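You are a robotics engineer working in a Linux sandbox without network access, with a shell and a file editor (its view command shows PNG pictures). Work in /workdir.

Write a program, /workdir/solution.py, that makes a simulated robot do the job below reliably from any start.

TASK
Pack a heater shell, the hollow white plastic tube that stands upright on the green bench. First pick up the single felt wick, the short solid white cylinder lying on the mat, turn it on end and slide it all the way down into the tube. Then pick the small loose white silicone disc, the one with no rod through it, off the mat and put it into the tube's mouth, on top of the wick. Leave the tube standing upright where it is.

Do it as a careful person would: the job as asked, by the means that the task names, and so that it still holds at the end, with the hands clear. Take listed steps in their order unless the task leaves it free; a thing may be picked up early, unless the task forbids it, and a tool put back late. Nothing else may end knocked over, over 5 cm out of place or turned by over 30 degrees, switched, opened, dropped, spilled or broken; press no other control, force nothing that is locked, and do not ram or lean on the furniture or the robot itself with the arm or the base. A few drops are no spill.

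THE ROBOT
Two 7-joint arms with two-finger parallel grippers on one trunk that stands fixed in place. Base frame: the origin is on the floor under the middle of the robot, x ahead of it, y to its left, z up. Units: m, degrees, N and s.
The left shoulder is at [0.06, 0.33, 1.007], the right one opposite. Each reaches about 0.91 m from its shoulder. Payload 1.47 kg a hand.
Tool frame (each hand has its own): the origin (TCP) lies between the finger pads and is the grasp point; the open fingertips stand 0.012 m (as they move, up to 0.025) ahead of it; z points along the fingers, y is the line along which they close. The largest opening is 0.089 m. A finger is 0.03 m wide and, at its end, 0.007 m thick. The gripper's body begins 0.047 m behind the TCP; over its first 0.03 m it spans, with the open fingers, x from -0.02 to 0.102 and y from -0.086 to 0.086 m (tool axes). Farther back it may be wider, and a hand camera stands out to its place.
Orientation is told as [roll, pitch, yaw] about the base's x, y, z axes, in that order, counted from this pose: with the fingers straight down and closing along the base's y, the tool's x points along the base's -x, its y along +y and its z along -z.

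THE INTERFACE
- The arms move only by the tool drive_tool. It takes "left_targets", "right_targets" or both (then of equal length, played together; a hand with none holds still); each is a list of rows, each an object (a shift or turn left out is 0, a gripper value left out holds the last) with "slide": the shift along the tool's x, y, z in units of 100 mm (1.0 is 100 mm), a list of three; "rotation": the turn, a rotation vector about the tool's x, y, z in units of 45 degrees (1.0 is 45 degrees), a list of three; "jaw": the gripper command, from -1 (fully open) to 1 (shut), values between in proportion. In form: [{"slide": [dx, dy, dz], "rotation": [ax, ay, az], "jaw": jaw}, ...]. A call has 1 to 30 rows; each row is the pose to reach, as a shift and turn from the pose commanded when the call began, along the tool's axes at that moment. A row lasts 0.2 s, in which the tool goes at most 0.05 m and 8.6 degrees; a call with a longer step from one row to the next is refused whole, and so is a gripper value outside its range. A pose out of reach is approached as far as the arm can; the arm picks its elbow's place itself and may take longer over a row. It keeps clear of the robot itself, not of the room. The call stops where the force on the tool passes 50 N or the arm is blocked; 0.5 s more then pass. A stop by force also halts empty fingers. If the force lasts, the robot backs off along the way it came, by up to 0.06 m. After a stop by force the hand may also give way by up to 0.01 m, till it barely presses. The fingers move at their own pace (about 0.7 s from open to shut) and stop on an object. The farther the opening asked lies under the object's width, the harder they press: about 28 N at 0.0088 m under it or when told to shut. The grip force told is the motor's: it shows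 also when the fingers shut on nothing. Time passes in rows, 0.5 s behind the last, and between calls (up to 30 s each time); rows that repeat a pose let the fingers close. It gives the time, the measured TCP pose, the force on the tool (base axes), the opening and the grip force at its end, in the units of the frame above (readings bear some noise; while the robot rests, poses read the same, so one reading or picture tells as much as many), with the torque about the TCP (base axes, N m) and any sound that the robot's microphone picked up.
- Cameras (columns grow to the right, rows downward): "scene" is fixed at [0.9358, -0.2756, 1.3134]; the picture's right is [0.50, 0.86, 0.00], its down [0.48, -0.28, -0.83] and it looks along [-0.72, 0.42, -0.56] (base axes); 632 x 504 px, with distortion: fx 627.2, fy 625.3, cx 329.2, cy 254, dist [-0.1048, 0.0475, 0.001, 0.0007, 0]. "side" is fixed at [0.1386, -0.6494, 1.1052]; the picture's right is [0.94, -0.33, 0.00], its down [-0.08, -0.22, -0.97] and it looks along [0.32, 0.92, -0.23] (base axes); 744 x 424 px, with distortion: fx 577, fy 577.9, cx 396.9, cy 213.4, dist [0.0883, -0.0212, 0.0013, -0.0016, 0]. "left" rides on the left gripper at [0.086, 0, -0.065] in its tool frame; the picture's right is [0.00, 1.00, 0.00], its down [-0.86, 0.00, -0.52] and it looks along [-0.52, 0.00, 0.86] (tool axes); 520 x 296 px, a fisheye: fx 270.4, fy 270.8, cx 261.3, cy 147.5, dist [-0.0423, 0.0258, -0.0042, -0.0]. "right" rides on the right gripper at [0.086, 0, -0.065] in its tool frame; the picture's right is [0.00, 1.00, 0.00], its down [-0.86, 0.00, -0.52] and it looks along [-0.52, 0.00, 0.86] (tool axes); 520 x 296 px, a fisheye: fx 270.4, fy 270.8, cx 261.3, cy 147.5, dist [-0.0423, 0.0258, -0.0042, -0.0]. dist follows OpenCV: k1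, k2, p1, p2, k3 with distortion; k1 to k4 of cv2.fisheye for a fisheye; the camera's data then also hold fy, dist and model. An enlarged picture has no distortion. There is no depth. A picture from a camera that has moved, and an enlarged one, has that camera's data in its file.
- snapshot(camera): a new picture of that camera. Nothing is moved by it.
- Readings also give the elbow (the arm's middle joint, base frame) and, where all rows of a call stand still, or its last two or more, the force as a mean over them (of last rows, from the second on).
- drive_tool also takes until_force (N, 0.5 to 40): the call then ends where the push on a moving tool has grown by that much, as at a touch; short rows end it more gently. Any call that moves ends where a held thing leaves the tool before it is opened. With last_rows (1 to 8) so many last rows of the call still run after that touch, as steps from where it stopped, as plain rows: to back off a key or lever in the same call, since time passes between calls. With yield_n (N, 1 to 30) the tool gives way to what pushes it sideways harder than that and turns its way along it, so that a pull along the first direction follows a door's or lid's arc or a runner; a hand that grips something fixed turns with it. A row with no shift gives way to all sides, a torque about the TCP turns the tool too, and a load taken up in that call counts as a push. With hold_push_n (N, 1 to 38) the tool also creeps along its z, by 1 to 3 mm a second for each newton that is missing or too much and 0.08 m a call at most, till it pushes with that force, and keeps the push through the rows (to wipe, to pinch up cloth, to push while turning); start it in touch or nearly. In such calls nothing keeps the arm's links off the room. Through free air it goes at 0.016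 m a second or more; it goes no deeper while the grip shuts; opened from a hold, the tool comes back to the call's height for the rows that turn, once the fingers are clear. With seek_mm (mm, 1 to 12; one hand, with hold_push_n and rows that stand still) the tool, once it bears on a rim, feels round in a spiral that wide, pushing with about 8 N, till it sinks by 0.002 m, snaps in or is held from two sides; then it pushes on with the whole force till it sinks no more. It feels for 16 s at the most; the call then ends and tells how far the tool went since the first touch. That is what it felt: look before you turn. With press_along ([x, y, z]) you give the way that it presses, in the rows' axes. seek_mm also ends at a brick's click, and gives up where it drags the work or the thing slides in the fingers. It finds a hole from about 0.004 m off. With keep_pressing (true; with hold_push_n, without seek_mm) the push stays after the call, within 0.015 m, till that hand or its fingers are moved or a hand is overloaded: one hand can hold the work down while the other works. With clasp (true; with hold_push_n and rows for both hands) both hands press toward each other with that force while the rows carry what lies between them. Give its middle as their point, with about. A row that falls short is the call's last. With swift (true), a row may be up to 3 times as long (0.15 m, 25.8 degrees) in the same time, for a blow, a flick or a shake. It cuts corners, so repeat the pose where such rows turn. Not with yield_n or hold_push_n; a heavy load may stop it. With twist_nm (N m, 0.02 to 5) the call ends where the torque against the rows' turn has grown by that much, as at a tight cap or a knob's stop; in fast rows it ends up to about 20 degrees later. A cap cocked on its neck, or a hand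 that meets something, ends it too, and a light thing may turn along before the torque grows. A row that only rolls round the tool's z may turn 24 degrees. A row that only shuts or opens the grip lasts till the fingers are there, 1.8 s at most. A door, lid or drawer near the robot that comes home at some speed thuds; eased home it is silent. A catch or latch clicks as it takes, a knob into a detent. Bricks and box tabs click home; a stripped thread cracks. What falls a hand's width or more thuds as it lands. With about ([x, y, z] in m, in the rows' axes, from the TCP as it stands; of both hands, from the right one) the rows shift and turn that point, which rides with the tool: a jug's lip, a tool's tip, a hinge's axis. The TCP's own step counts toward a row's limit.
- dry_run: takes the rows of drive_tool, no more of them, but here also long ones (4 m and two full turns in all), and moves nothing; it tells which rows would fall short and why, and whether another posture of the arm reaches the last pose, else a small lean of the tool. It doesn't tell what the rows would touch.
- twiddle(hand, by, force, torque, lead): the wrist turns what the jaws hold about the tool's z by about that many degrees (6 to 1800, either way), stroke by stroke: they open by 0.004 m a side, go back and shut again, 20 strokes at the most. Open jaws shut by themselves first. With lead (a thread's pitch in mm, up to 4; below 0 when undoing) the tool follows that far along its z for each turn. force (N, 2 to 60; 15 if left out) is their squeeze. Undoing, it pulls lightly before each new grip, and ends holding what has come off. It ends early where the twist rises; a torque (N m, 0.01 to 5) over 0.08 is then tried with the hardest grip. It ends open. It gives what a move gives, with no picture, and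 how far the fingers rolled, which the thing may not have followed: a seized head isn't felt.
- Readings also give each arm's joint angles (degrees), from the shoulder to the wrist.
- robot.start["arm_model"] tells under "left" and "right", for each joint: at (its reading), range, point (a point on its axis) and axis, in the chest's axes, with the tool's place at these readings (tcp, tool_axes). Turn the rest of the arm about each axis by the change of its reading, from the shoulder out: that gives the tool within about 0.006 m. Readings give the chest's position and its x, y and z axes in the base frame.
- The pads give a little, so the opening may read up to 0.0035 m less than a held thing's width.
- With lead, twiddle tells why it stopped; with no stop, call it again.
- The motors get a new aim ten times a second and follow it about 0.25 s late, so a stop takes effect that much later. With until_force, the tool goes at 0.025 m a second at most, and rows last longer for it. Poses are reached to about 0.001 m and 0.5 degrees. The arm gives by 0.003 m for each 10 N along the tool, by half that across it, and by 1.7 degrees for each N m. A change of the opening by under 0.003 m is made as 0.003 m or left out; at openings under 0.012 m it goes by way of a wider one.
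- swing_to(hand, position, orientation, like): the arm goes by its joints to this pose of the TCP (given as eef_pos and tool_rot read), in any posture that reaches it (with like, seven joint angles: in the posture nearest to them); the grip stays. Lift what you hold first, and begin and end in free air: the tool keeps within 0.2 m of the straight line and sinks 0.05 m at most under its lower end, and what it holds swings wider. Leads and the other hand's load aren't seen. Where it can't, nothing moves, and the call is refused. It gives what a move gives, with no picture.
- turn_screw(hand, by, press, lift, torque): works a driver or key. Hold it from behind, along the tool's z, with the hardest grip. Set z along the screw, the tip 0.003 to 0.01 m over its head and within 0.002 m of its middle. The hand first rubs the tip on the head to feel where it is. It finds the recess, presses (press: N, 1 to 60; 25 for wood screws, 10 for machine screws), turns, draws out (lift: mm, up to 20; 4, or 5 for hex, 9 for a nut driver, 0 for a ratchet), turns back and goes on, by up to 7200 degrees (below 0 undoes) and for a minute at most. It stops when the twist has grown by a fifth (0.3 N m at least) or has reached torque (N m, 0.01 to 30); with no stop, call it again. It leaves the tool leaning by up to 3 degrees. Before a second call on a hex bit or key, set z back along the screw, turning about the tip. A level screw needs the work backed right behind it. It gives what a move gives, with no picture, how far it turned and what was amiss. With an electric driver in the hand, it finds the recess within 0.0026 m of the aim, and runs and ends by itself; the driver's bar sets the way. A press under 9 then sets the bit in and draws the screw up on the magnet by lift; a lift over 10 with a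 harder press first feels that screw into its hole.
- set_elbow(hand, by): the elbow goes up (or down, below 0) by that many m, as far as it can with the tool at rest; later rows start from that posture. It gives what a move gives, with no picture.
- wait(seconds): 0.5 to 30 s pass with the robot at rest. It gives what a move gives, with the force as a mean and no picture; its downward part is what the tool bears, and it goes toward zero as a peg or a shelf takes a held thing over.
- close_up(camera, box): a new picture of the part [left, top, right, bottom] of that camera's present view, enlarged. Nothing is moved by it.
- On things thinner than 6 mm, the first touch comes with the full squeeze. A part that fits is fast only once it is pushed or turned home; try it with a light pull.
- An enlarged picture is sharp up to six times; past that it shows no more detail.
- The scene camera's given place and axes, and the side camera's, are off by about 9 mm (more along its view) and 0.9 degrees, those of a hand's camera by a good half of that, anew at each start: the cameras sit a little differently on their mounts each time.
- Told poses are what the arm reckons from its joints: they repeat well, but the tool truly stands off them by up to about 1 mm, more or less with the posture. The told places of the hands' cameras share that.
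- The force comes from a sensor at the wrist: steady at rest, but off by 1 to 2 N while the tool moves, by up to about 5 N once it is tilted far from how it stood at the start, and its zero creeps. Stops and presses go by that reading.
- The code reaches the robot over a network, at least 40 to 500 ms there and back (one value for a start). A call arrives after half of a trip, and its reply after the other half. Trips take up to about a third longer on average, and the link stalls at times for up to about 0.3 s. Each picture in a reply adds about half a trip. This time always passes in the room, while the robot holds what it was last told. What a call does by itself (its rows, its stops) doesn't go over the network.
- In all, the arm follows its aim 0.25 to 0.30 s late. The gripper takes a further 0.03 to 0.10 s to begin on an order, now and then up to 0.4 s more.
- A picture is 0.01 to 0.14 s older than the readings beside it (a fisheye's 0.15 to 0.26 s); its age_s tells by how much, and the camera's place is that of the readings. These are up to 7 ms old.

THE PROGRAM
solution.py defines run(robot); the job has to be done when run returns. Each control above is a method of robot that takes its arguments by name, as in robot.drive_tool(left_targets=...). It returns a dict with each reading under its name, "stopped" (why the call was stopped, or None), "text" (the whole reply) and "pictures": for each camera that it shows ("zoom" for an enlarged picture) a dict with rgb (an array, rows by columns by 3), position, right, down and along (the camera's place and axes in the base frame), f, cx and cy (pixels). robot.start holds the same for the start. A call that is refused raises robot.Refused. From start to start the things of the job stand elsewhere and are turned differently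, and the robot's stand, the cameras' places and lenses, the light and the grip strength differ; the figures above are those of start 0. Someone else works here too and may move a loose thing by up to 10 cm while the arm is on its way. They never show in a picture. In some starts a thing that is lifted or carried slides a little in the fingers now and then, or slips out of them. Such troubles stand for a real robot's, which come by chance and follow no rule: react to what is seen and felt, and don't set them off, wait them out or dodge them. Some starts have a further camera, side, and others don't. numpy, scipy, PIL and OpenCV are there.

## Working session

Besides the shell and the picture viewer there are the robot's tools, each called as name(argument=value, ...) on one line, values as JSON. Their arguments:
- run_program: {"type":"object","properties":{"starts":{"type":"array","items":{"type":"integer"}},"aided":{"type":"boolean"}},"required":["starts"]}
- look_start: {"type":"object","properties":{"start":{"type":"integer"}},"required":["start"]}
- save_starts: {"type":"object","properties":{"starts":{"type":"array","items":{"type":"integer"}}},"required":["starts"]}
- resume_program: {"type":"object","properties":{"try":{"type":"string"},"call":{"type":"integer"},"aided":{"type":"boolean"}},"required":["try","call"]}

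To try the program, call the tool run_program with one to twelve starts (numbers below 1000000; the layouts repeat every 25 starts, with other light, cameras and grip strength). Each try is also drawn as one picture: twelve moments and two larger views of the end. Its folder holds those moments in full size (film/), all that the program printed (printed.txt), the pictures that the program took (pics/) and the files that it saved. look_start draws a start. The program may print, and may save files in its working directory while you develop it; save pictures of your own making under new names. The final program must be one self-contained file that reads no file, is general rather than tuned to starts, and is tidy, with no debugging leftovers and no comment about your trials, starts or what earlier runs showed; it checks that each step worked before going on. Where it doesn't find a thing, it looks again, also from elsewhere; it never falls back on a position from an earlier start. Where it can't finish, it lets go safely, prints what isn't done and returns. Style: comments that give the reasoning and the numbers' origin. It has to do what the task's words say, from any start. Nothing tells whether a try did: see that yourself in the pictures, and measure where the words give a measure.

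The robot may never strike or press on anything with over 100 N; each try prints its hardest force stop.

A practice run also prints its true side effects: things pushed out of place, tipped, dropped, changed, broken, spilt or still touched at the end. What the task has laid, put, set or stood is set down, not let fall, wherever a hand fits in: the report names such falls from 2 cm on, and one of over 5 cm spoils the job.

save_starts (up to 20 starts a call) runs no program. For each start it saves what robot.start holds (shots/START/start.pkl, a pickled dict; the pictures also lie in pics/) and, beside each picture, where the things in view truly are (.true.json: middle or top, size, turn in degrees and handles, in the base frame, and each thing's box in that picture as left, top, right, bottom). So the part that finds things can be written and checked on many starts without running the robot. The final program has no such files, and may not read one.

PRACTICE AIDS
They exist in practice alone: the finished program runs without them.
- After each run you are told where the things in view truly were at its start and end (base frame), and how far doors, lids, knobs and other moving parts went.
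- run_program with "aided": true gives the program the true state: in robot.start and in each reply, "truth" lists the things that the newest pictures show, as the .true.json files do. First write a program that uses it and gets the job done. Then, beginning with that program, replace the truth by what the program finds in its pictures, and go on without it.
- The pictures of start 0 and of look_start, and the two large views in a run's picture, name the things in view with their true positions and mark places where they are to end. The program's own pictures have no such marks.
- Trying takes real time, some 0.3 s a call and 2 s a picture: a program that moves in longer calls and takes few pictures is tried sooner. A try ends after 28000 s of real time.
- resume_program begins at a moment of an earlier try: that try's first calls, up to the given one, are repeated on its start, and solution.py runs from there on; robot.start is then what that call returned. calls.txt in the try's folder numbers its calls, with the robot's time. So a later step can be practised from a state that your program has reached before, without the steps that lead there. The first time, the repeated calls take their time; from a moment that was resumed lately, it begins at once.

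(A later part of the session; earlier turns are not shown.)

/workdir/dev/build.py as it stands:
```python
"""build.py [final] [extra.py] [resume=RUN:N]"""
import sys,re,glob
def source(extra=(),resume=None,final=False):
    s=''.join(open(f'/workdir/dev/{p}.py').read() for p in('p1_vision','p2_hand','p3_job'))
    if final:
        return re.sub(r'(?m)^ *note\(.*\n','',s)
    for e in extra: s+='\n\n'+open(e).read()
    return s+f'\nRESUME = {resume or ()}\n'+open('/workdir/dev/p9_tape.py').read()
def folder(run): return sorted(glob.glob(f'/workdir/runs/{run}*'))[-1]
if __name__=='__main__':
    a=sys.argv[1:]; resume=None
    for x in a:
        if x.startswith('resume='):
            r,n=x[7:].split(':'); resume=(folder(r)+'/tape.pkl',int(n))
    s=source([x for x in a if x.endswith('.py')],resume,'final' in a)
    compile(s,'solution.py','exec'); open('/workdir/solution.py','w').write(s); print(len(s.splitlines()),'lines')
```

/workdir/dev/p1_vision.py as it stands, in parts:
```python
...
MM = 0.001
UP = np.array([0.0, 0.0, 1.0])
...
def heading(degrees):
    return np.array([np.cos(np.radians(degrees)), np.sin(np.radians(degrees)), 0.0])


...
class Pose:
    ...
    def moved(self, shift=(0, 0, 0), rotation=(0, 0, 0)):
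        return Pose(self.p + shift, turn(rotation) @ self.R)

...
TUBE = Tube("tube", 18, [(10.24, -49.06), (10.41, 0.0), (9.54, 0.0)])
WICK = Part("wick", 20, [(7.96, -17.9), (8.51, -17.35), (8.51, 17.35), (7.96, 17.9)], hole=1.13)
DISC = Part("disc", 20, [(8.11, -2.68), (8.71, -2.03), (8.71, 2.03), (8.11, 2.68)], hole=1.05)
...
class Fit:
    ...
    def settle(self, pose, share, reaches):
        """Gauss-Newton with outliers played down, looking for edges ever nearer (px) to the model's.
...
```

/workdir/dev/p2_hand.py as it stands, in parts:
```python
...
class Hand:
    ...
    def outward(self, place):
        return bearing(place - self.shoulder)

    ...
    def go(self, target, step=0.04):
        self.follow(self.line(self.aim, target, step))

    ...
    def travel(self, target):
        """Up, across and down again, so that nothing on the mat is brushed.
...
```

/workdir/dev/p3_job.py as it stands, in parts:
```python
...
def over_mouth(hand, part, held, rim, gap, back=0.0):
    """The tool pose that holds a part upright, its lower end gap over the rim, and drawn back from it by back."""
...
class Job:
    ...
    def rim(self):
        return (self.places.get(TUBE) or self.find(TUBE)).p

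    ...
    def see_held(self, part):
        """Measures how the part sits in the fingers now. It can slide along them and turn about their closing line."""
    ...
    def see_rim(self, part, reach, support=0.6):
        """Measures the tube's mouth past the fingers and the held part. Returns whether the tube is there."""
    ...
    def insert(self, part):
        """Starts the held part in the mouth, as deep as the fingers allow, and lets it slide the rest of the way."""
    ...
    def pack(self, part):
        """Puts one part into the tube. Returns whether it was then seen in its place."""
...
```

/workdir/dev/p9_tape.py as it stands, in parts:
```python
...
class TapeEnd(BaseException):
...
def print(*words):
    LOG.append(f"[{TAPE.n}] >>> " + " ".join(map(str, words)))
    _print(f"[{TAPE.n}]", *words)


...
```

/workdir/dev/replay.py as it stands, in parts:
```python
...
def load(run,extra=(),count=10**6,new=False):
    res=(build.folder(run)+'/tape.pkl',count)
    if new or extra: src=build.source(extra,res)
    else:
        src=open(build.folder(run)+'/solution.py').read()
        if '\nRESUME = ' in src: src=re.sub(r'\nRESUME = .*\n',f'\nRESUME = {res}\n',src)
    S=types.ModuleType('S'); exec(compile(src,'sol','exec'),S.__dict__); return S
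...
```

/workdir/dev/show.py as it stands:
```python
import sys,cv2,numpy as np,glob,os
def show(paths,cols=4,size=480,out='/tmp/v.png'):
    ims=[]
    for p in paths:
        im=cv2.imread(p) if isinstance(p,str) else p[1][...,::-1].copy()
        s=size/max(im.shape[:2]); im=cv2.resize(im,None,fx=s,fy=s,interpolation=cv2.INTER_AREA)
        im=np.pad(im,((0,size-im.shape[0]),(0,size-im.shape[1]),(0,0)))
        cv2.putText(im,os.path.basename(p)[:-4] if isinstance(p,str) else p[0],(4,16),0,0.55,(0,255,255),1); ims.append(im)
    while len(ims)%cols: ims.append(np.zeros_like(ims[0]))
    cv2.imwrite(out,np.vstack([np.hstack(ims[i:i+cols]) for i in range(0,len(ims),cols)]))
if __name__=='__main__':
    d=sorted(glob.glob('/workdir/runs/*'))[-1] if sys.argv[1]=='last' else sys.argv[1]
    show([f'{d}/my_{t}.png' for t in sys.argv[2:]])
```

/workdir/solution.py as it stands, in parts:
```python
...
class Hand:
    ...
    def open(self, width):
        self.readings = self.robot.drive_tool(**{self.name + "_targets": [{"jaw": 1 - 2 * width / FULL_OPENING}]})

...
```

View /workdir/runs/030_start215/film.png

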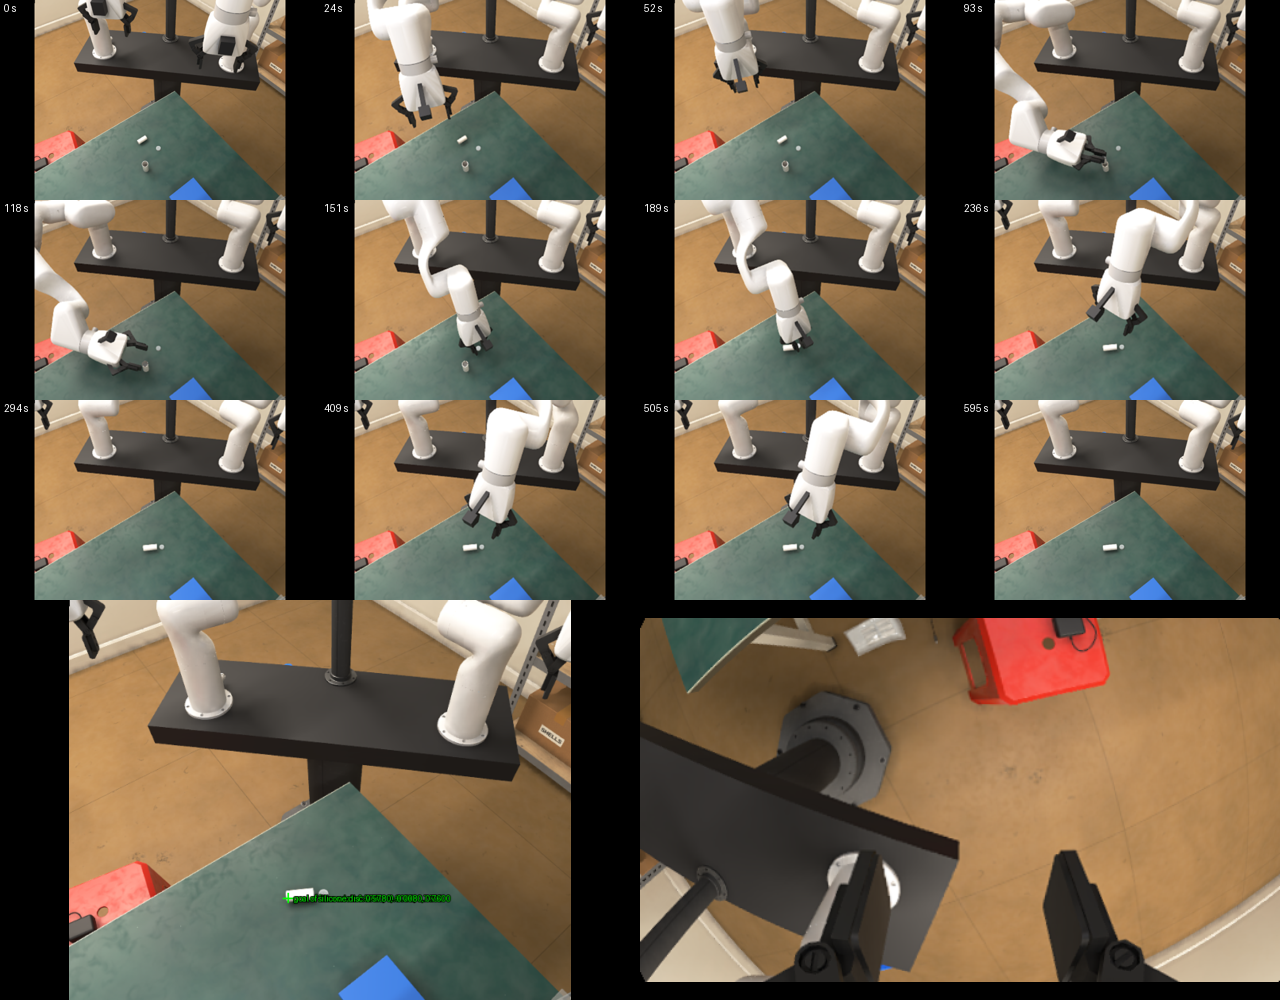

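```bash
cd /workdir; sed -n 70,200p runs/030_start215/calls.txt | cut -c1-110 | tr '\n' ';' | cut -c1-4000; ls runs/030_start215/pics | grep png | head -90 | tr '\n' ' '; ls runs/030_start215
```

```text
70 113.5 s drive_tool;71 115.1 s drive_tool;72 116.2 s drive_tool;73 117.6 s drive_tool;74 121.6 s drive_tool;75 122.9 s wait;76 123.2 s close_up;77 123.8 s close_up;78 125.9 s drive_tool;79 129.1 s drive_tool;80 130.4 s wait;81 130.7 s snapshot;82 131.2 s close_up;83 133.5 s drive_tool;84 134.6 s swing_to;85 136.6 s drive_tool;86 137.8 s wait;87 138.1 s snapshot;88 138.7 s close_up;89 140.4 s drive_tool;90 142.6 s drive_tool;91 143.9 s wait;92 144.2 s close_up;93 146.4 s drive_tool;94 149.4 s drive_tool;95 150.6 s wait;96 151.7 s drive_tool;97 152.9 s wait;98 153.2 s close_up;99 154.4 s drive_tool;100 155.7 s wait;101 156.9 s drive_tool;102 158.3 s drive_tool;103 160.3 s drive_tool;104 161.6 s wait;105 161.8 s close_up;106 162.3 s close_up;107 163.8 s drive_tool;108 164.8 s drive_tool;109 166.1 s wait;110 166.4 s close_up;111 166.9 s close_up;112 168.2 s drive_tool;113 169.4 s wait;114 172.0 s drive_tool;115 173.3 s wait;116 173.6 s close_up;117 175.5 s drive_tool;118 176.8 s wait;119 177.0 s close_up;120 177.5 s close_up;121 178.8 s drive_tool;122 180.0 s wait;123 180.3 s close_up;124 180.8 s close_up;125 183.6 s drive_tool;126 185.3 s drive_tool;127 187.1 s drive_tool;128 188.5 s drive_tool;129 189.8 s drive_tool;130 191.0 s drive_tool;131 192.4 s drive_tool;132 195.2 s drive_tool;133 196.5 s wait;134 196.7 s close_up;135 200.2 s drive_tool;136 201.4 s wait;137 201.7 s snapshot;138 202.3 s close_up;139 202.8 s close_up;140 203.3 s close_up;141 203.9 s close_up;142 205.7 s drive_tool;143 207.1 s wait;144 207.4 s snapshot;145 207.9 s close_up;146 208.6 s close_up;147 209.1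 s close_up;148 209.6 s close_up;149 211.8 s drive_tool;150 213.1 s wait;151 213.4 s snapshot;152 213.9 s close_up;153 217.2 s drive_tool;154 218.5 s wait;155 218.8 s snapshot;156 222.4 s drive_tool;157 223.7 s wait;158 223.9 s snapshot;159 226.6 s drive_tool;160 229.8 s drive_tool;161 231.1 s swing_to;162 233.1 s drive_tool;163 234.4 s wait;164 234.7 s snapshot;165 235.2 s close_up;166 235.8 s close_up;167 237.4 s drive_tool;168 238.7 s wait;169 238.9 s snapshot;170 239.4 s close_up;171 240.0 s close_up;172 240.5 s close_up;173 242.8 s drive_tool;174 244.0 s wait;175 244.3 s snapshot;176 244.8 s close_up;177 245.4 s close_up;178 248.4 s drive_tool;179 249.7 s wait;180 250.0 s snapshot;181 250.5 s close_up;182 254.4 s drive_tool;183 255.6 s wait;184 255.9 s snapshot;185 257.1 s drive_tool;186 258.4 s drive_tool;187 261.9 s drive_tool;188 263.2 s wait;189 263.5 s close_up;190 267.1 s drive_tool;191 268.4 s wait;192 268.6 s snapshot;193 269.1 s close_up;194 269.7 s close_up;195 271.5 s drive_tool;196 272.8 s wait;197 273.1 s snapshot;198 273.6 s close_up;199 274.2 s close_up;200 274.7 s close_up;
000_left.png 000_right.png 000_scene.png 000_side.png 011_right.png 012_zoom.png 013_zoom.png 017_right.png 018_zoom.png 023_zoom.png 026_zoom.png 030_zoom.png 034_zoom.png 037_zoom.png 043_right.png 044_zoom.png 050_zoom.png 057_zoom.png 067_zoom.png 068_zoom.png 073_zoom.png 074_zoom.png 080_zoom.png 086_zoom.png 094_zoom.png 095_zoom.png 100_right.png 101_zoom.png 107_right.png 108_zoom.png 113_zoom.png 120_zoom.png 128_zoom.png 129_zoom.png 133_zoom.png 134_zoom.png 140_zoom.png 143_zoom.png 144_zoom.png 148_zoom.png 149_zoom.png 160_zoom.png 164_right.png 165_zoom.png 166_zoom.png 167_zoom.png 168_zoom.png 171_right.png 172_zoom.png 173_zoom.png 174_zoom.png 175_zoom.png 179_right.png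 180_zoom.png 183_right.png 187_right.png 193_left.png 194_zoom.png 195_zoom.png 199_left.png 200_zoom.png 201_zoom.png 202_zoom.png 205_left.png 206_zoom.png 207_zoom.png 211_left.png 212_zoom.png 215_left.png 221_zoom.png 224_left.png 225_zoom.png 226_zoom.png 229_left.png 230_zoom.png 231_zoom.png 232_zoom.png 236_left.png 237_zoom.png 238_zoom.png 239_zoom.png 242_left.png 243_zoom.png 246_left.png 247_zoom.png 254_right.png 255_zoom.png 256_zoom.png 257_zoom.png 260_right.png calls.txt
film
film.png
pics
printed.txt
solution.py
```

```bash
cd /workdir; cat > dev/raw.py <<'E'
import sys,glob,cv2; sys.path.insert(0,'/workdir/dev')
from show import show
import build
d=build.folder(sys.argv[1]); ims=[(n,cv2.imread(glob.glob(f'{d}/pics/{int(n):03d}_*.png')[0])[...,::-1].copy()) for n in sys.argv[2:]]
show(ims,4,480)
E
python3 dev/raw.py 030_start215 120 128 133 134 140 143 144 148 149 160
```

```text
(no output)
```

View /tmp/v.png

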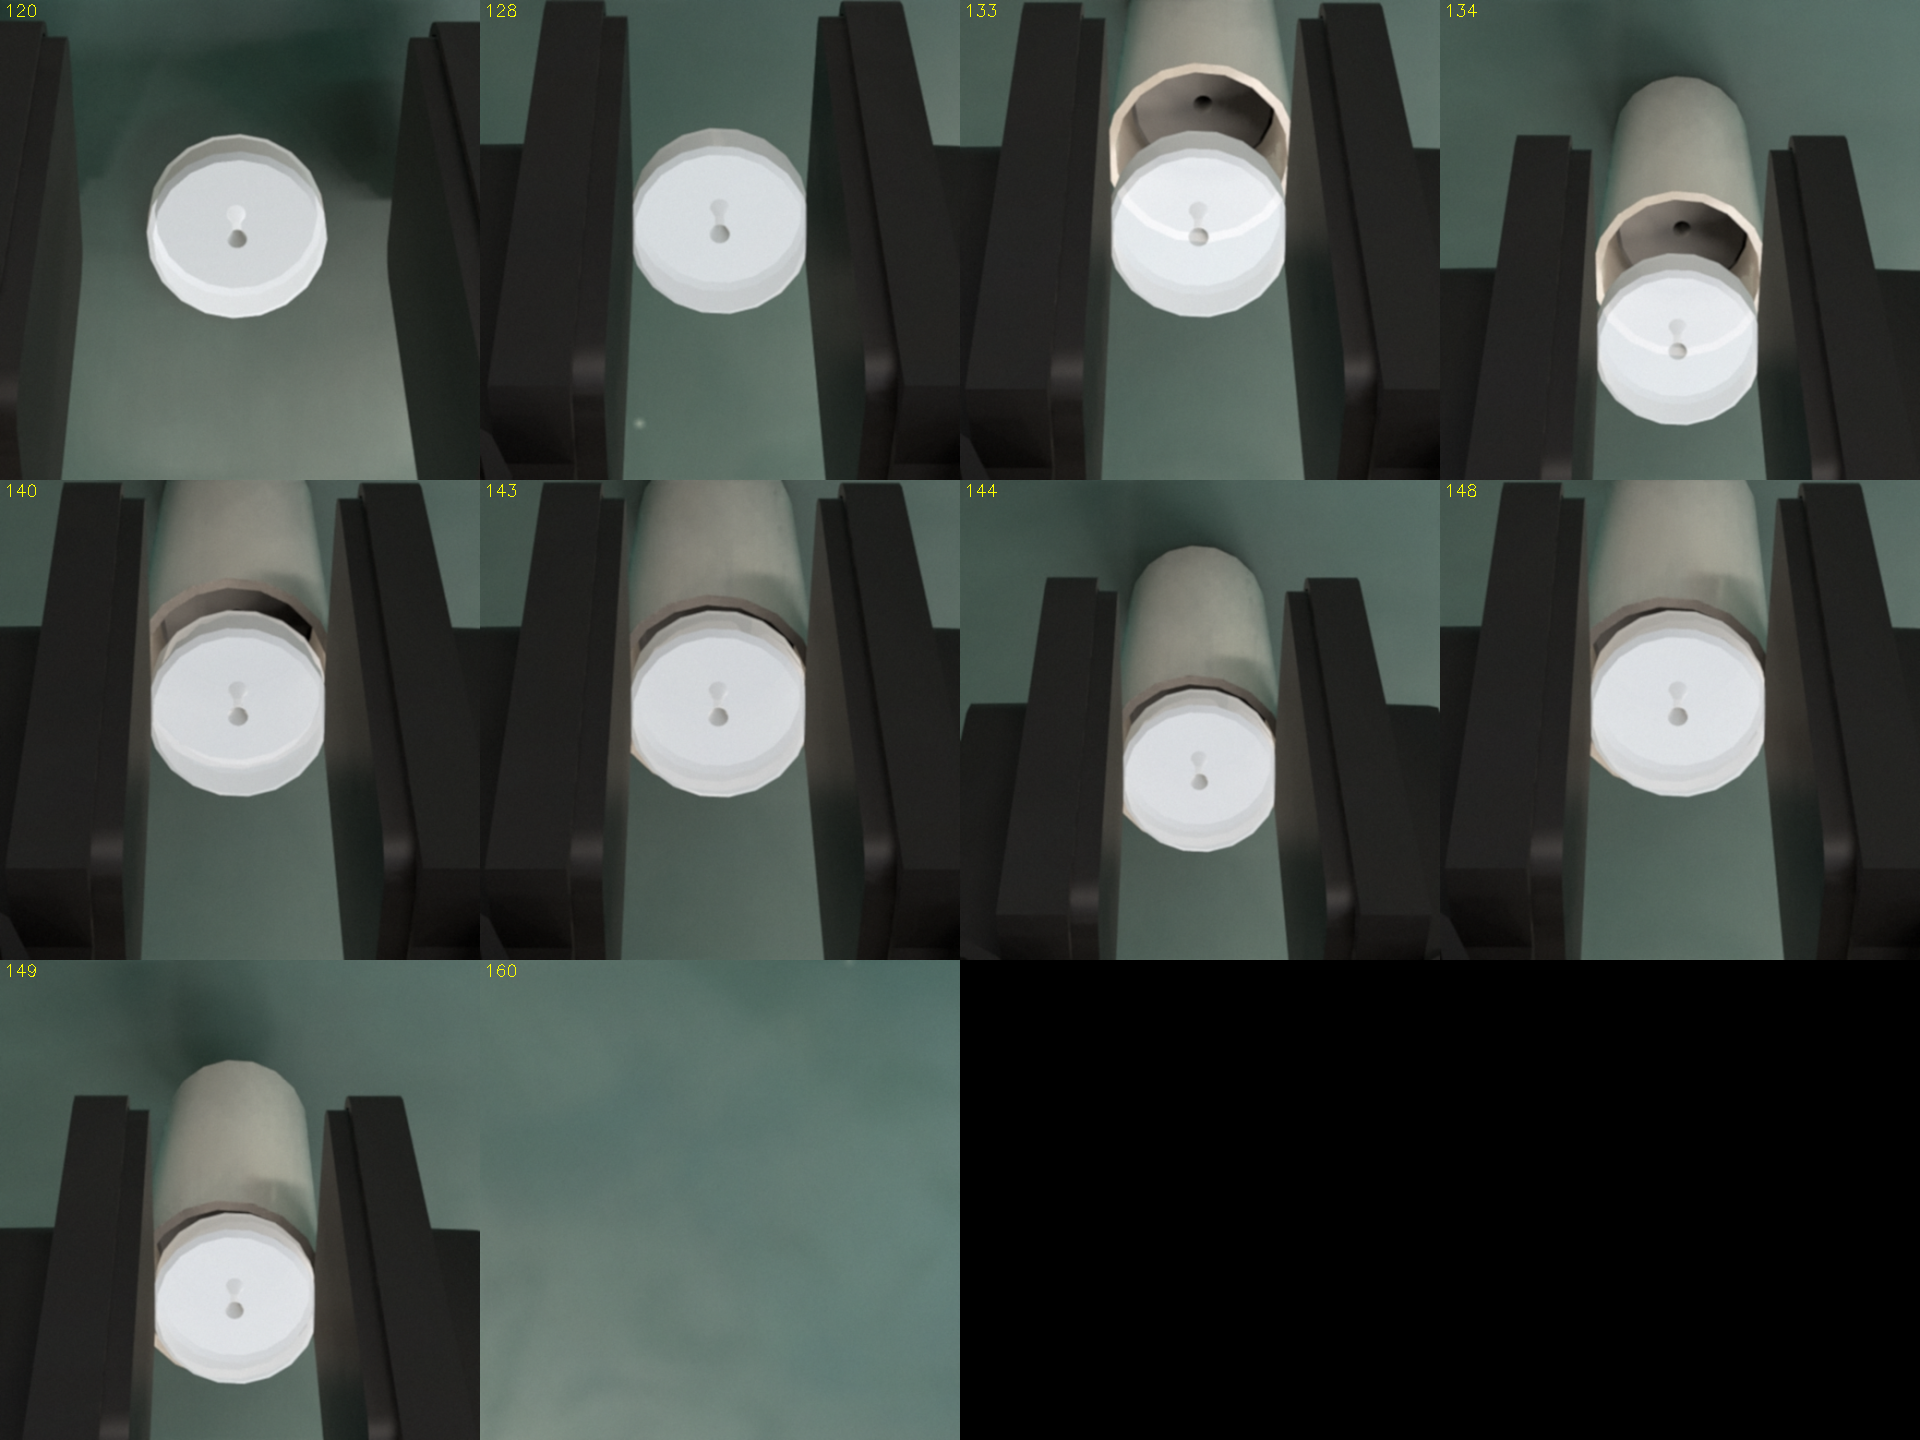

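```bash
cd /workdir; cp solution.py dev/final_v1.py; python3 dev/build.py; python3 - <<'E'
import json,glob,numpy as np
for n in (128,133,140,143,144,148):
    j=json.load(open(glob.glob(f'/workdir/runs/030_start215/pics/{n:03d}_*.json')[0])); print(n,np.round(np.array(j['position'])*1000,2), [k for k in j] if n==128 else '')
E
```

```text
1188 lines
128 [661.1  20.9 937.7] ['position', 'right', 'down', 'along', 'f', 'cx', 'cy', 'age_s']
133 [705.8  43.4 932.8] 
140 [706.   42.8 922.7] 
143 [705.8  42.6 918.9] 
144 [705.8  42.6 918.8] 
148 [705.3  43.3 931.1] 
```

run_program(starts=[215,204,207])

```text
start 215: the program ran to its end; ended at 185 s after 127 calls; force stops 0; side effects: none; picture: runs/031_start215/film.png
truly, at the start (base frame, m): fibre wick middle [0.544, -0.021, 0.758], turned 45.0 degrees; first shell bore top [0.651, 0.014, 0.752], turned -45.0 degrees; sleeve tub lid middle [0.743, 0.176, 0.798], turned -44.0 degrees; plastic shell middle [0.651, 0.014, 0.775], turned -45.0 degrees; sleeve tub middle [0.743, 0.176, 0.775], turned -44.0 degrees; top left small parts cabinet drawer middle [0.806, 0.446, 0.984], slid to 0.0 (shut 0.0, open 0.125); plastic shell middle [0.775, 0.415, 0.869], turned 45.0 degrees
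truly, at the end (base frame, m): fibre wick middle [0.65, 0.015, 0.77], turned 163.0 degrees; first shell bore top [0.651, 0.014, 0.752], turned -45.0 degrees; silicone disc middle [0.65, 0.014, 0.791], turned 67.0 degrees
truly, parts that move: top left small parts cabinet drawer slides from 0 (shut) to 125 (open) mm: 0 at the start, 0 to 0 on the way, 0 at the end; middle third small parts cabinet drawer slides from 0 (shut) to 125 (open) mm: 0 at the start, 0 to 0 on the way, 0 at the end; bottom third small parts cabinet drawer slides from 0 (shut) to 125 (open) mm: 0 at the start, 0 to 0 on the way, 0 at the end; middle right small parts cabinet drawer slides from 0 (shut) to 125 (open) mm: 0 at the start, 0 to 0 on the way, 0 at the end; middle second small parts cabinet drawer slides from 0 (shut) to 125 (open) mm: 0 at the start, 0 to 0 on the way, 0 at the end; top third small parts cabinet drawer slides from 0 (shut) to 125 (open) mm: 0 at the start, 0 to 0 on the way, 0 at the end; bottom second small parts cabinet drawer slides from 0 (shut) to 125 (open) mm: 0 at the start, 0 to 0 on the way, 0 at the end; bottom right small parts cabinet drawer slides from 0 (shut) to 125 (open) mm: 0 at the start, 0 to 0 on the way, 0 at the end
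[126] Done: the wick is at the bottom of the tube and the disc lies on it.

start 204: the program ran to its end; ended at 197 s after 163 calls; force stops 0; side effects: none; picture: runs/031_start204/film.png
truly, at the start (base frame, m): fibre wick middle [0.509, 0.085, 0.758], turned 45.0 degrees; first shell bore top [0.615, 0.12, 0.752], turned -45.0 degrees; plastic shell middle [0.615, 0.12, 0.775], turned -45.0 degrees; sleeve tub lid middle [0.707, 0.283, 0.798], turned -44.0 degrees; sleeve tub middle [0.707, 0.283, 0.775], turned -44.0 degrees
truly, at the end (base frame, m): fibre wick middle [0.615, 0.12, 0.77], turned 167.0 degrees; first shell bore top [0.615, 0.12, 0.752], turned -45.0 degrees; silicone disc middle [0.615, 0.12, 0.791], turned 24.0 degrees
truly, parts that move: middle third small parts cabinet drawer slides from 0 (shut) to 125 (open) mm: 0 at the start, 0 to 0 on the way, 0 at the end; bottom third small parts cabinet drawer slides from 0 (shut) to 125 (open) mm: 0 at the start, 0 to 0 on the way, 0 at the end; middle right small parts cabinet drawer slides from 0 (shut) to 125 (open) mm: 0 at the start, 0 to 0 on the way, 0 at the end; middle second small parts cabinet drawer slides from 0 (shut) to 125 (open) mm: 0 at the start, 0 to 0 on the way, 0 at the end; top third small parts cabinet drawer slides from 0 (shut) to 125 (open) mm: 0 at the start, 0 to 0 on the way, 0 at the end; bottom right small parts cabinet drawer slides from 0 (shut) to 125 (open) mm: 0 at the start, 0 to 0 on the way, 0 at the end; bottom second small parts cabinet drawer slides from 0 (shut) to 125 (open) mm: 0 at the start, 0 to 0 on the way, 0 at the end
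[162] Done: the wick is at the bottom of the tube and the disc lies on it.

start 207: the program ran to its end; ended at 437 s after 334 calls; force stops 0; side effects: none; picture: runs/031_start207/film.png
truly, at the start (base frame, m): fibre wick middle [0.544, 0.05, 0.758], turned 45.0 degrees; first shell bore top [0.651, 0.085, 0.752], turned -45.0 degrees; plastic shell middle [0.651, 0.085, 0.775], turned -45.0 degrees; sleeve tub lid middle [0.743, 0.247, 0.798], turned -44.0 degrees; sleeve tub middle [0.743, 0.247, 0.775], turned -44.0 degrees
truly, at the end (base frame, m): fibre wick middle [0.651, 0.085, 0.77], turned 172.0 degrees; first shell bore top [0.651, 0.085, 0.752], turned -45.0 degrees; silicone disc middle [0.651, 0.085, 0.791], turned -70.0 degrees
truly, parts that move: bottom third small parts cabinet drawer slides from 0 (shut) to 125 (open) mm: 0 at the start, 0 to 0 on the way, 0 at the end; middle second small parts cabinet drawer slides from 0 (shut) to 125 (open) mm: 0 at the start, 0 to 0 on the way, 0 at the end; bottom second small parts cabinet drawer slides from 0 (shut) to 125 (open) mm: 0 at the start, 0 to 0 on the way, 0 at the end; bottom right small parts cabinet drawer slides from 0 (shut) to 125 (open) mm: 0 at the start, 0 to 0 on the way, 0 at the end; bottom left small parts cabinet drawer slides from 0 (shut) to 125 (open) mm: 0 at the start, 0 to 0 on the way, 0 at the end; middle left small parts cabinet drawer slides from 0 (shut) to 125 (open) mm: 0 at the start, 0 to 0 on the way, 0 at the end
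[134] While packing the disc: too little of the disc stands out of the fingers
[200] While packing the disc: too little of the disc stands out of the fingers
[260] While packing the disc: too little of the disc stands out of the fingers
[333] Done: the wick is at the bottom of the tube and the disc lies on it.
```

```bash
cd /workdir; for s in 215 204 207; do echo "=== $s"; awk '/grip (right|left)/{n++} n>=2' runs/031_start$s/log.txt | grep -vE "measure (tube|disc)|askew|settle|seated" ; done
```

```text
=== 215
[86] grip right [40.0, 20.0] 0.11
[93] floor 0.08
[96] misjudged [0.0, 0.0, 0.14]
[99] gripped 17.6 10.6
[99] held [-12.1, -0.0, 24.69] 20.1
[103] in hand [-12.12, 0.15, 24.46] 20.11 1.0
[104] rim [-0.26, 0.27, 0.24] 0.98 part at [-43.07, -25.41, 18.05]
[108] in hand [-11.99, 0.15, 24.32] 20.05 0.92
[109] rim [0.14, -0.24, -0.51] 1.0 part at [-0.24, 0.58, 13.03]
[114] in hand [-11.97, 0.12, 24.36] 19.79 0.94
[117] in hand [-11.9, 0.15, 24.24] 19.82 0.94
[118] rim [-0.44, 0.04, -0.26] 0.42 part at [0.47, 0.13, -0.17]
[118] entered 0.38 of 0.86 None off 0.49 [0.1, 0.2, 0.2]
[126] >>> Done: the wick is at the bottom of the tube and the disc lies on it.
=== 204
[85] grip right [30.0, 20.0] 0.13
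[92] floor 0.58
[95] misjudged [0.0, 0.0, -0.25]
[102] gripped 17.1 10.5
[102] held [-12.39, -0.0, 23.94] 20.2
[106] in hand [-12.35, 0.14, 24.5] 20.24 0.98
[107] rim [0.08, -0.16, 0.08] 0.95 part at [-37.63, -31.14, 17.84]
[111] in hand [-12.26, 0.2, 24.37] 20.23 0.98
[112] rim [-0.02, -0.16, -0.73] 1.0 part at [0.38, 0.34, 12.82]
[115] in hand [-12.14, 0.2, 24.26] 20.11 1.0
[118] in hand [-12.1, 0.2, 24.23] 20.03 1.0
[119] rim [-0.37, -0.54, 0.07] 0.58 part at [-0.11, 0.37, -0.04]
[119] entered -0.06 of 0.86 None off 0.39 [0.1, 0.3, 2.4]
[122] in hand [-12.19, 0.19, 24.31] 20.26 0.94
[123] rim [0.18, 0.67, 0.3] 1.0 part at [-0.34, -0.99, 10.94]
[126] in hand [-12.12, 0.19, 24.25] 20.08 0.96
[129] in hand [-12.1, 0.19, 24.22] 20.01 0.94
[130] rim [-0.18, -0.14, -0.05] 0.48 part at [0.33, 0.22, -0.2]
[130] entered 0.21 of 0.85 None off 0.39 [0.4, 0.7, 2.7]
[133] in hand [-12.19, 0.19, 24.31] 20.22 0.96
[134] rim [0.2, -0.09, -0.08] 1.0 part at [-0.51, 0.16, 12.28]
[139] in hand [-12.13, 0.19, 24.26] 20.1 0.96
[142] in hand [-12.06, 0.19, 24.19] 20.03 0.98
[143] rim [-0.12, 0.05, -0.07] 0.57 part at [0.03, 0.05, -0.1]
[143] entered 0.14 of 0.89 None off 0.05 [0.5, 0.8, 2.3]
[146] in hand [-12.17, 0.19, 24.3] 20.16 0.92
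[147] rim [0.01, 0.12, 0.12] 1.0 part at [-0.65, -0.11, 11.46]
[150] in hand [-12.1, 0.19, 24.24] 20.02 0.98
[153] in hand [-12.15, 0.15, 24.32] 19.96 1.0
[154] rim [0.15, 0.05, 0.0] 0.61 part at [-0.36, 0.13, -0.45]
[154] entered 0.43 of 0.85 None off 0.39 [0.0, 0.0, 2.9]
[162] >>> Done: the wick is at the bottom of the tube and the disc lies on it.
=== 207
[104] grip right [60.0, 20.0] 0.64
[111] floor 0.28
[114] misjudged [0.0, 0.0, -0.53]
[117] gripped 17.5 10.6
[117] held [-11.98, 0.0, 24.1] 20.0
[121] in hand [-12.29, 0.02, 24.23] 20.51 0.98
[122] rim [0.09, -0.02, -0.63] 1.0 part at [-41.33, -29.06, 18.18]
[126] in hand [-12.28, 0.05, 24.18] 20.54 0.94
[127] rim [-0.31, 0.07, 0.23] 0.98 part at [0.26, -0.31, 11.38]
[134] in hand [-12.13, 0.04, 24.08] 20.33 0.96
[134] >>> While packing the disc: too little of the disc stands out of the fingers
[168] grip right [60.0, 20.0] 0.64
[175] floor 0.38
[178] misjudged [0.0, 0.0, 0.24]
[185] gripped 17.2 9.2
[185] held [-11.78, 0.0, 24.17] 20.1
[189] in hand [-11.76, -0.12, 23.97] 20.65 1.0
[190] rim [-0.1, 0.31, 0.06] 1.0 part at [-40.87, -28.82, 18.67]
[194] in hand [-11.84, -0.11, 24.06] 20.7 0.94
[195] rim [0.08, 0.07, -0.44] 1.0 part at [-0.41, 0.06, 12.0]
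[200] in hand [-11.66, -0.11, 23.9] 20.51 1.0
[200] >>> While packing the disc: too little of the disc stands out of the fingers
[234] grip right [60.0, 20.0] 0.64
[241] floor 0.28
[244] misjudged [0.0, 0.0, -0.23]
[247] gripped 17.2 10.6
[247] held [-12.18, -0.0, 24.14] 19.8
[251] in hand [-11.82, -0.01, 23.75] 20.64 1.0
[252] rim [0.25, 0.37, 0.13] 1.0 part at [-41.12, -28.77, 18.61]
[256] in hand [-11.78, -0.0, 23.71] 20.65 0.96
[257] rim [-0.05, 0.06, -0.06] 1.0 part at [-0.05, -0.29, 12.09]
[260] in hand [-11.73, -0.0, 23.67] 20.52 1.0
[260] >>> While packing the disc: too little of the disc stands out of the fingers
[294] grip right [60.0, 20.0] 0.64
[301] floor 0.28
[304] misjudged [0.0, 0.0, 0.01]
[309] gripped 16.8 10.7
[309] held [-12.47, 0.0, 24.34] 20.1
[313] in hand [-12.97, -0.03, 25.91] 21.22 1.0
[314] rim [0.03, 0.34, -0.6] 0.99 part at [-40.96, -29.22, 16.48]
[318] in hand [-13.23, -0.05, 26.18] 21.24 0.98
[319] rim [0.13, 0.14, 0.47] 1.0 part at [0.09, -0.63, 10.79]
[322] in hand [-12.88, -0.01, 25.82] 21.09 0.98
[325] in hand [-13.18, -0.05, 26.13] 21.25 1.0
[325] entered 2.18 of 2.5 None off 0.27 [0.3, -0.5, 1.0]
[333] >>> Done: the wick is at the bottom of the tube and the disc lies on it.
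```

```bash
cd /workdir; cat > dev/x6.py <<'E'
# test only: release of the disc with an offset
import json
_insert = Job.insert
def insert(self, part):
    if part is WICK:
        return _insert(self, part)
    hand = self.hand
    def over(gap, back=0.0):
        return over_mouth(hand, part, self.held, self.places[TUBE].p, gap, back)
    hand.travel(over(0.018, 0.05)); self.see_held(part); self.see_rim(part, 15 * MM)
    hand.go(over(0.018)); hand.go(over(0.012)); self.see_held(part); self.see_rim(part, 4 * MM)
    todo = json.load(open("/tmp/todo.json")); off, way, gap = todo.pop(0); json.dump(todo, open("/tmp/todo.json", "w"))
    shift = heading(hand.outward(self.rim()) + way) * off * MM
    hand.settle(over(gap * MM).moved(shift), 0.2 * MM, 0.35 * MM)
    self.see_held(part)
    a = ((hand.tool * self.held).p - self.rim() - UP * part.length / 2) * 1000
    self.see_rim(part, 1.5 * MM, 0.35)
    b = ((hand.tool * self.held).p - self.rim() - UP * part.length / 2) * 1000
    hand.open(2 * part.radius + 8 * MM); self.held = None
    hand.go(hand.aim.moved(UP * 0.03), step=0.01)
    print("asked", off, way, gap, "far", a.round(2), np.hypot(*a[:2]).round(2), "near", b.round(2), np.hypot(*b[:2]).round(2))
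    raise TapeEnd()
Job.insert = insert
_r = run
def run(robot):
    job = Job(robot)
    try:
        job.pack(WICK); job.pack(DISC)
    except TapeEnd:
        job.hand.go(job.hand.aim.moved(UP * 0.05))
E
echo '[[0.5,0,0.7],[0.8,90,0.7],[1.1,180,0.7],[1.4,0,0.7]]' > /tmp/todo.json; python3 dev/build.py dev/x6.py resume=031_start204:112
```

```text
1220 lines
```

resume_program(try="031_start204", call=112)

```text
start 204: the program ran to its end; ended at 174 s after 17 calls; force stops 0; side effects: none; picture: runs/032_start204/film.png
truly, at the start (base frame, m): fibre wick middle [0.509, 0.085, 0.758], turned 45.0 degrees; first shell bore top [0.615, 0.12, 0.752], turned -45.0 degrees; plastic shell middle [0.615, 0.12, 0.775], turned -45.0 degrees; sleeve tub lid middle [0.707, 0.283, 0.798], turned -44.0 degrees; sleeve tub middle [0.707, 0.283, 0.775], turned -44.0 degrees
truly, at the end (base frame, m): fibre wick middle [0.616, 0.12, 0.77], turned 169.0 degrees; first shell bore top [0.615, 0.12, 0.752], turned -45.0 degrees; silicone disc middle [0.615, 0.12, 0.791], turned 21.0 degrees; plastic shell middle [0.615, 0.12, 0.775], turned -45.0 degrees; sleeve tub lid middle [0.707, 0.283, 0.798], turned -44.0 degrees; sleeve tub middle [0.707, 0.283, 0.775], turned -44.0 degrees; finished heater unit middle [0.905, 0.01, 0.757], turned 45.0 degrees; finished heater unit middle [0.933, 0.04, 0.757], turned 49.0 degrees; finished heater unit middle [0.962, 0.072, 0.757], turned 42.0 degrees; finished heater unit middle [0.988, 0.101, 0.757], turned 44.0 degrees; middle third small parts cabinet drawer middle [0.908, 0.415, 0.887], slid to 0.0 (shut 0.0, open 0.125); top third small parts cabinet drawer middle [0.908, 0.415, 0.984],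 slid to 0.0 (shut 0.0, open 0.125); middle right small parts cabinet drawer middle [0.976, 0.347, 0.887], slid to 0.0 (shut 0.0, open 0.125); middle second small parts cabinet drawer middle [0.839, 0.484, 0.887], slid to 0.0 (shut 0.0, open 0.125); bottom third small parts cabinet drawer middle [0.908, 0.415, 0.79], slid to 0.0 (shut 0.0, open 0.125); top right small parts cabinet drawer middle [0.976, 0.347, 0.984], slid to 0.0 (shut 0.0, open 0.125)
truly, parts that move: middle third small parts cabinet drawer slides from 0 (shut) to 125 (open) mm: 0 at the start, 0 to 0 on the way, 0 at the end; bottom third small parts cabinet drawer slides from 0 (shut) to 125 (open) mm: 0 at the start, 0 to 0 on the way, 0 at the end; middle right small parts cabinet drawer slides from 0 (shut) to 125 (open) mm: 0 at the start, 0 to 0 on the way, 0 at the end; middle second small parts cabinet drawer slides from 0 (shut) to 125 (open) mm: 0 at the start, 0 to 0 on the way, 0 at the end; top third small parts cabinet drawer slides from 0 (shut) to 125 (open) mm: 0 at the start, 0 to 0 on the way, 0 at the end; bottom second small parts cabinet drawer slides from 0 (shut) to 125 (open) mm: 0 at the start, 0 to 0 on the way, 0 at the end; bottom right small parts cabinet drawer slides from 0 (shut) to 125 (open) mm: 0 at the start, 0 to 0 on the way, 0 at the end; top right small parts cabinet drawer slides from 0 (shut) to 125 (open) mm: 0 at the start, 0 to 0 on the way, 0 at the end
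[128] asked 0.5 0 0.7 far [ 0.22  0.34 -0.06] 0.4 near [ 0.22  0.34 -0.06] 0.4
```

```bash
cd /workdir; sed -i 's/job.hand.go(job.hand.aim.moved(UP \* 0.05))/job.hand.park()/' dev/x6.py; python3 dev/build.py dev/x6.py resume=031_start204:112
```

```text
1220 lines
```

resume_program(try="031_start204", call=112)

```text
start 204: the program ran to its end; ended at 177 s after 17 calls; force stops 0; side effects: none; picture: runs/033_start204/film.png
truly, at the start (base frame, m): fibre wick middle [0.509, 0.085, 0.758], turned 45.0 degrees; first shell bore top [0.615, 0.12, 0.752], turned -45.0 degrees; plastic shell middle [0.615, 0.12, 0.775], turned -45.0 degrees; sleeve tub lid middle [0.707, 0.283, 0.798], turned -44.0 degrees; sleeve tub middle [0.707, 0.283, 0.775], turned -44.0 degrees
truly, at the end (base frame, m): fibre wick middle [0.616, 0.119, 0.77], turned 169.0 degrees; first shell bore top [0.616, 0.119, 0.752], turned -45.0 degrees; silicone disc middle [0.616, 0.118, 0.797], turned 40.0 degrees
truly, parts that move: bottom third small parts cabinet drawer slides from 0 (shut) to 125 (open) mm: 0 at the start, 0 to 0 on the way, 0 at the end; middle second small parts cabinet drawer slides from 0 (shut) to 125 (open) mm: 0 at the start, 0 to 0 on the way, 0 at the end; bottom second small parts cabinet drawer slides from 0 (shut) to 125 (open) mm: 0 at the start, 0 to 0 on the way, 0 at the end
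[128] asked 0.8 90 0.7 far [-0.75  0.82  0.76] 1.11 near [-1.02  1.7   0.47] 1.99
```

resume_program(try="031_start204", call=112)

```text
start 204: the program ran to its end; ended at 178 s after 17 calls; force stops 0; side effects: none; picture: runs/034_start204/film.png
truly, at the start (base frame, m): fibre wick middle [0.509, 0.085, 0.758], turned 45.0 degrees; first shell bore top [0.615, 0.12, 0.752], turned -45.0 degrees; plastic shell middle [0.615, 0.12, 0.775], turned -45.0 degrees; sleeve tub lid middle [0.707, 0.283, 0.798], turned -44.0 degrees; sleeve tub middle [0.707, 0.283, 0.775], turned -44.0 degrees
truly, at the end (base frame, m): fibre wick middle [0.616, 0.121, 0.77], turned 170.0 degrees; first shell bore top [0.615, 0.121, 0.752], turned -45.0 degrees; silicone disc middle [0.615, 0.12, 0.797], turned 7.0 degrees
truly, parts that move: bottom third small parts cabinet drawer slides from 0 (shut) to 125 (open) mm: 0 at the start, 0 to 0 on the way, 0 at the end; middle second small parts cabinet drawer slides from 0 (shut) to 125 (open) mm: 0 at the start, 0 to 0 on the way, 0 at the end; bottom second small parts cabinet drawer slides from 0 (shut) to 125 (open) mm: 0 at the start, 0 to 0 on the way, 0 at the end
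[128] asked 1.1 180 0.7 far [-0.47 -0.95  1.09] 1.06 near [-0.57 -1.27  1.14] 1.4
```

resume_program(try="031_start204", call=112)

```text
start 204: the program ran to its end; ended at 174 s after 15 calls; force stops 0; side effects: none; picture: runs/035_start204/film.png
truly, at the start (base frame, m): fibre wick middle [0.509, 0.085, 0.758], turned 45.0 degrees; first shell bore top [0.615, 0.12, 0.752], turned -45.0 degrees; plastic shell middle [0.615, 0.12, 0.775], turned -45.0 degrees; sleeve tub lid middle [0.707, 0.283, 0.798], turned -44.0 degrees; sleeve tub middle [0.707, 0.283, 0.775], turned -44.0 degrees
truly, at the end (base frame, m): fibre wick middle [0.615, 0.121, 0.77], turned 171.0 degrees; first shell bore top [0.615, 0.121, 0.752], turned -44.0 degrees; silicone disc middle [0.615, 0.121, 0.791], turned 24.0 degrees
truly, parts that move: bottom third small parts cabinet drawer slides from 0 (shut) to 125 (open) mm: 0 at the start, 0 to 0 on the way, 0 at the end; middle second small parts cabinet drawer slides from 0 (shut) to 125 (open) mm: 0 at the start, 0 to 0 on the way, 0 at the end; bottom second small parts cabinet drawer slides from 0 (shut) to 125 (open) mm: 0 at the start, 0 to 0 on the way, 0 at the end
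[126] asked 1.4 0 0.7 far [0.99 0.87 0.45] 1.31 near [1.35 0.27 0.6 ] 1.38
```

```bash
cd /workdir; grep -n "back, height\|rise\b" runs/012_start42/solution.py runs/014_start61/solution.py | cut -c1-200; cat > /tmp/st3.py <<'E'
import glob,re,json,numpy as np
for d in sorted(glob.glob('/workdir/runs/0*')):
    n=int(d.split('/')[-1][:3])
    if n not in (12,13,14,26,27,28,29,31): continue
    out=[];cur=None
    for l in open(d+'/log.txt'):
        m=re.match(r'\[(\d+)\] (held|in hand) (\[.*?\]) ([\d.-]+)',l)
        if m:
            p=np.array(json.loads(m[3])); lean=float(m[4])
            if m[2]=='held': cur=[p,lean,[]]; out.append(cur)
            elif cur:
                a=np.radians(cur[1]); cur[2].append(((p-cur[0])@[-np.sin(a),0,np.cos(a)],(p-cur[0])@[np.cos(a),0,np.sin(a)],lean-cur[1]))
        m=re.match(r'\[(\d+)\] entered (\S+) of (\S+)',l)
        if m and cur: cur.append(f'{m[2]}/{m[3]}')
    print(d.split('/')[-1], ' | '.join(('W' if c[1]>45 else 'D%d'%c[1])+' '+' '.join('%.1f'%x[0] for x in c[2][:5])+(' dx%.1f dl%.0f '%c[2][min(2,len(c[2])-1)][1:] if c[2] else '')+' '.join(c[3:]) for c in out if c[1]<45))
E
python3 /tmp/st3.py
```

```text
runs/012_start42/solution.py:577:    back, height = (2 * MM, 2 * MM) if part is DISC else (5 * MM, WICK.length - 14 * MM)
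runs/012_start42/solution.py:838:        start = search(view, TUBE, [rim.moved(UP * rise * MM) for rise in (0, -1.5, 1.5)], reach)
runs/014_start61/solution.py:590:    back, height = (2 * MM, 2 * MM) if part is DISC else (5 * MM, WICK.length - 14 * MM)
runs/014_start61/solution.py:864:        start = search(view, TUBE, [rim.moved(UP * rise * MM) for rise in (0, -1.5, 1.5)], reach)
012_start42 
012_start55 D20 -0.1 -0.1 -0.2 0.5 dx-0.1 dl0 2.51/1.95
012_start57 D19 0.7 0.6 0.3 0.9 dx0.2 dl0 1.44/1.97
012_start60 D19 0.1 0.2 0.1 0.6 dx-0.1 dl0 2.19/2.14
013_start58 D20 0.0 -0.0 -0.0 0.4 dx0.1 dl0 2.12/2.09
013_start64 D19 0.5 0.4 0.4 0.6 dx-0.5 dl0 2.15/2.32
013_start65 D20 0.4 0.4 0.2 0.7 dx-0.1 dl0 1.72/1.75
013_start66 D19 0.2 0.0 0.4 0.1 0.3 dx-0.4 dl1 -0.47/2.12 1.26/1.67
013_start67 
013_start71 D20 -0.0 0.2 0.2 0.2 0.3 dx-0.2 dl0 -0.26/1.94 1.93/1.84
014_start52 D20 0.2 0.0 -0.1 0.0 dx0.2 dl0 1.81/1.78
014_start53 D20 0.2 0.2 -0.1 0.2 dx0.0 dl0 1.73/2.04
014_start54 D19 0.3 0.3 0.1 0.4 dx-0.4 dl0 2.26/2.28
014_start56 D26 -0.1 -0.2 -0.4 -0.4 dx-0.2 dl0 1.21/1.74
014_start59 D20 0.7 0.3 0.5 0.6 dx-0.6 dl-0 1.91/2.17
014_start61 D20 0.7 dx0.4 dl1 
014_start62 D20 0.5 0.4 0.3 0.3 dx-0.3 dl0 1.4/1.95
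014_start67 D20 0.5 0.4 0.4 1.2 dx-0.3 dl0 1.98/1.61
026_start100 D19 0.3 -0.0 0.0 0.7 dx-0.2 dl0 1.39/1.22
026_start101 D20 0.0 -0.1 -0.1 -0.1 dx-0.0 dl0 0.22/0.61
026_start113 D19 -0.1 -0.0 -0.2 -0.0 dx-0.1 dl-0 0.73/0.94
026_start118 D20 0.2 0.3 0.1 0.0 dx0.4 dl0 0.67/1.04
026_start119 D19 0.2 0.1 0.1 0.1 dx-0.3 dl-0 1.74/1.56
026_start120 D20 0.4 0.2 0.3 0.5 0.5 dx0.0 dl0 0.53/1.15 0.46/1.16
026_start122 D19 0.3 0.5 0.2 0.4 dx-0.1 dl0 0.29/0.69
026_start123 D19 2.8 2.8 2.6 2.4 dx-0.1 dl1 3.06/3.72
026_start124 D19 0.7 0.7 0.4 0.4 dx0.1 dl0 0.53/1.14
026_start136 D20 2.2 2.4 2.2 2.7 dx-0.6 dl1 3.38/2.72
026_start142 D20 0.5 0.5 0.3 0.3 dx-0.2 dl0 0.43/1.35
026_start163 D20 0.2 -0.1 0.1 -0.2 0.1 dx0.2 dl0 0.13/0.92 0.46/0.99
027_start1 D20 1.1 1.3 1.1 1.2 dx-0.5 dl0 21.87/22.65 | D20 2.4 2.5 2.5 2.4 dx-0.8 dl1 2.34/3.17
027_start13 D19 -0.1 -0.1 -0.2 1.0 dx-0.0 dl0 21.44/21.78 | D20 0.1 -0.0 -0.1 -0.0 -0.1 dx0.4 dl0 -0.03/0.62 0.26/0.61
028_start17 D20 0.5 0.9 0.4 -2.8 dx-0.1 dl0 17.17/21.93 | D20 0.4 0.2 0.1 0.0 dx-0.1 dl0 0.21/0.43
028_start2 D20 0.3 0.4 0.3 0.4 dx-0.1 dl0 1.62/1.26
028_start23 D19 0.1 0.2 0.0 0.2 dx0.1 dl0 0.89/0.77
029_start24 D20 0.6 0.3 0.3 0.3 0.3 dx-0.4 dl0 0.96/1.41
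029_start5 D20 0.2 0.3 0.3 0.1 0.1 dx-0.2 dl0 0.38/1.09
031_start204 D20 0.5 0.4 0.2 0.2 0.3 dx0.3 dl-0 -0.06/0.86 0.21/0.85 0.14/0.89 0.43/0.85
031_start207 D20 0.2 0.2 0.0 dx-0.1 dl0  | D20 -0.2 -0.1 -0.3 dx0.0 dl0  | D19 -0.5 -0.5 -0.6 dx0.3 dl1  | D20 1.6 2.0 1.5 1.9 dx0.1 dl1 2.18/2.5
031_start215 D20 -0.2 -0.4 -0.4 -0.5 dx0.0 dl-0 0.38/0.86
```

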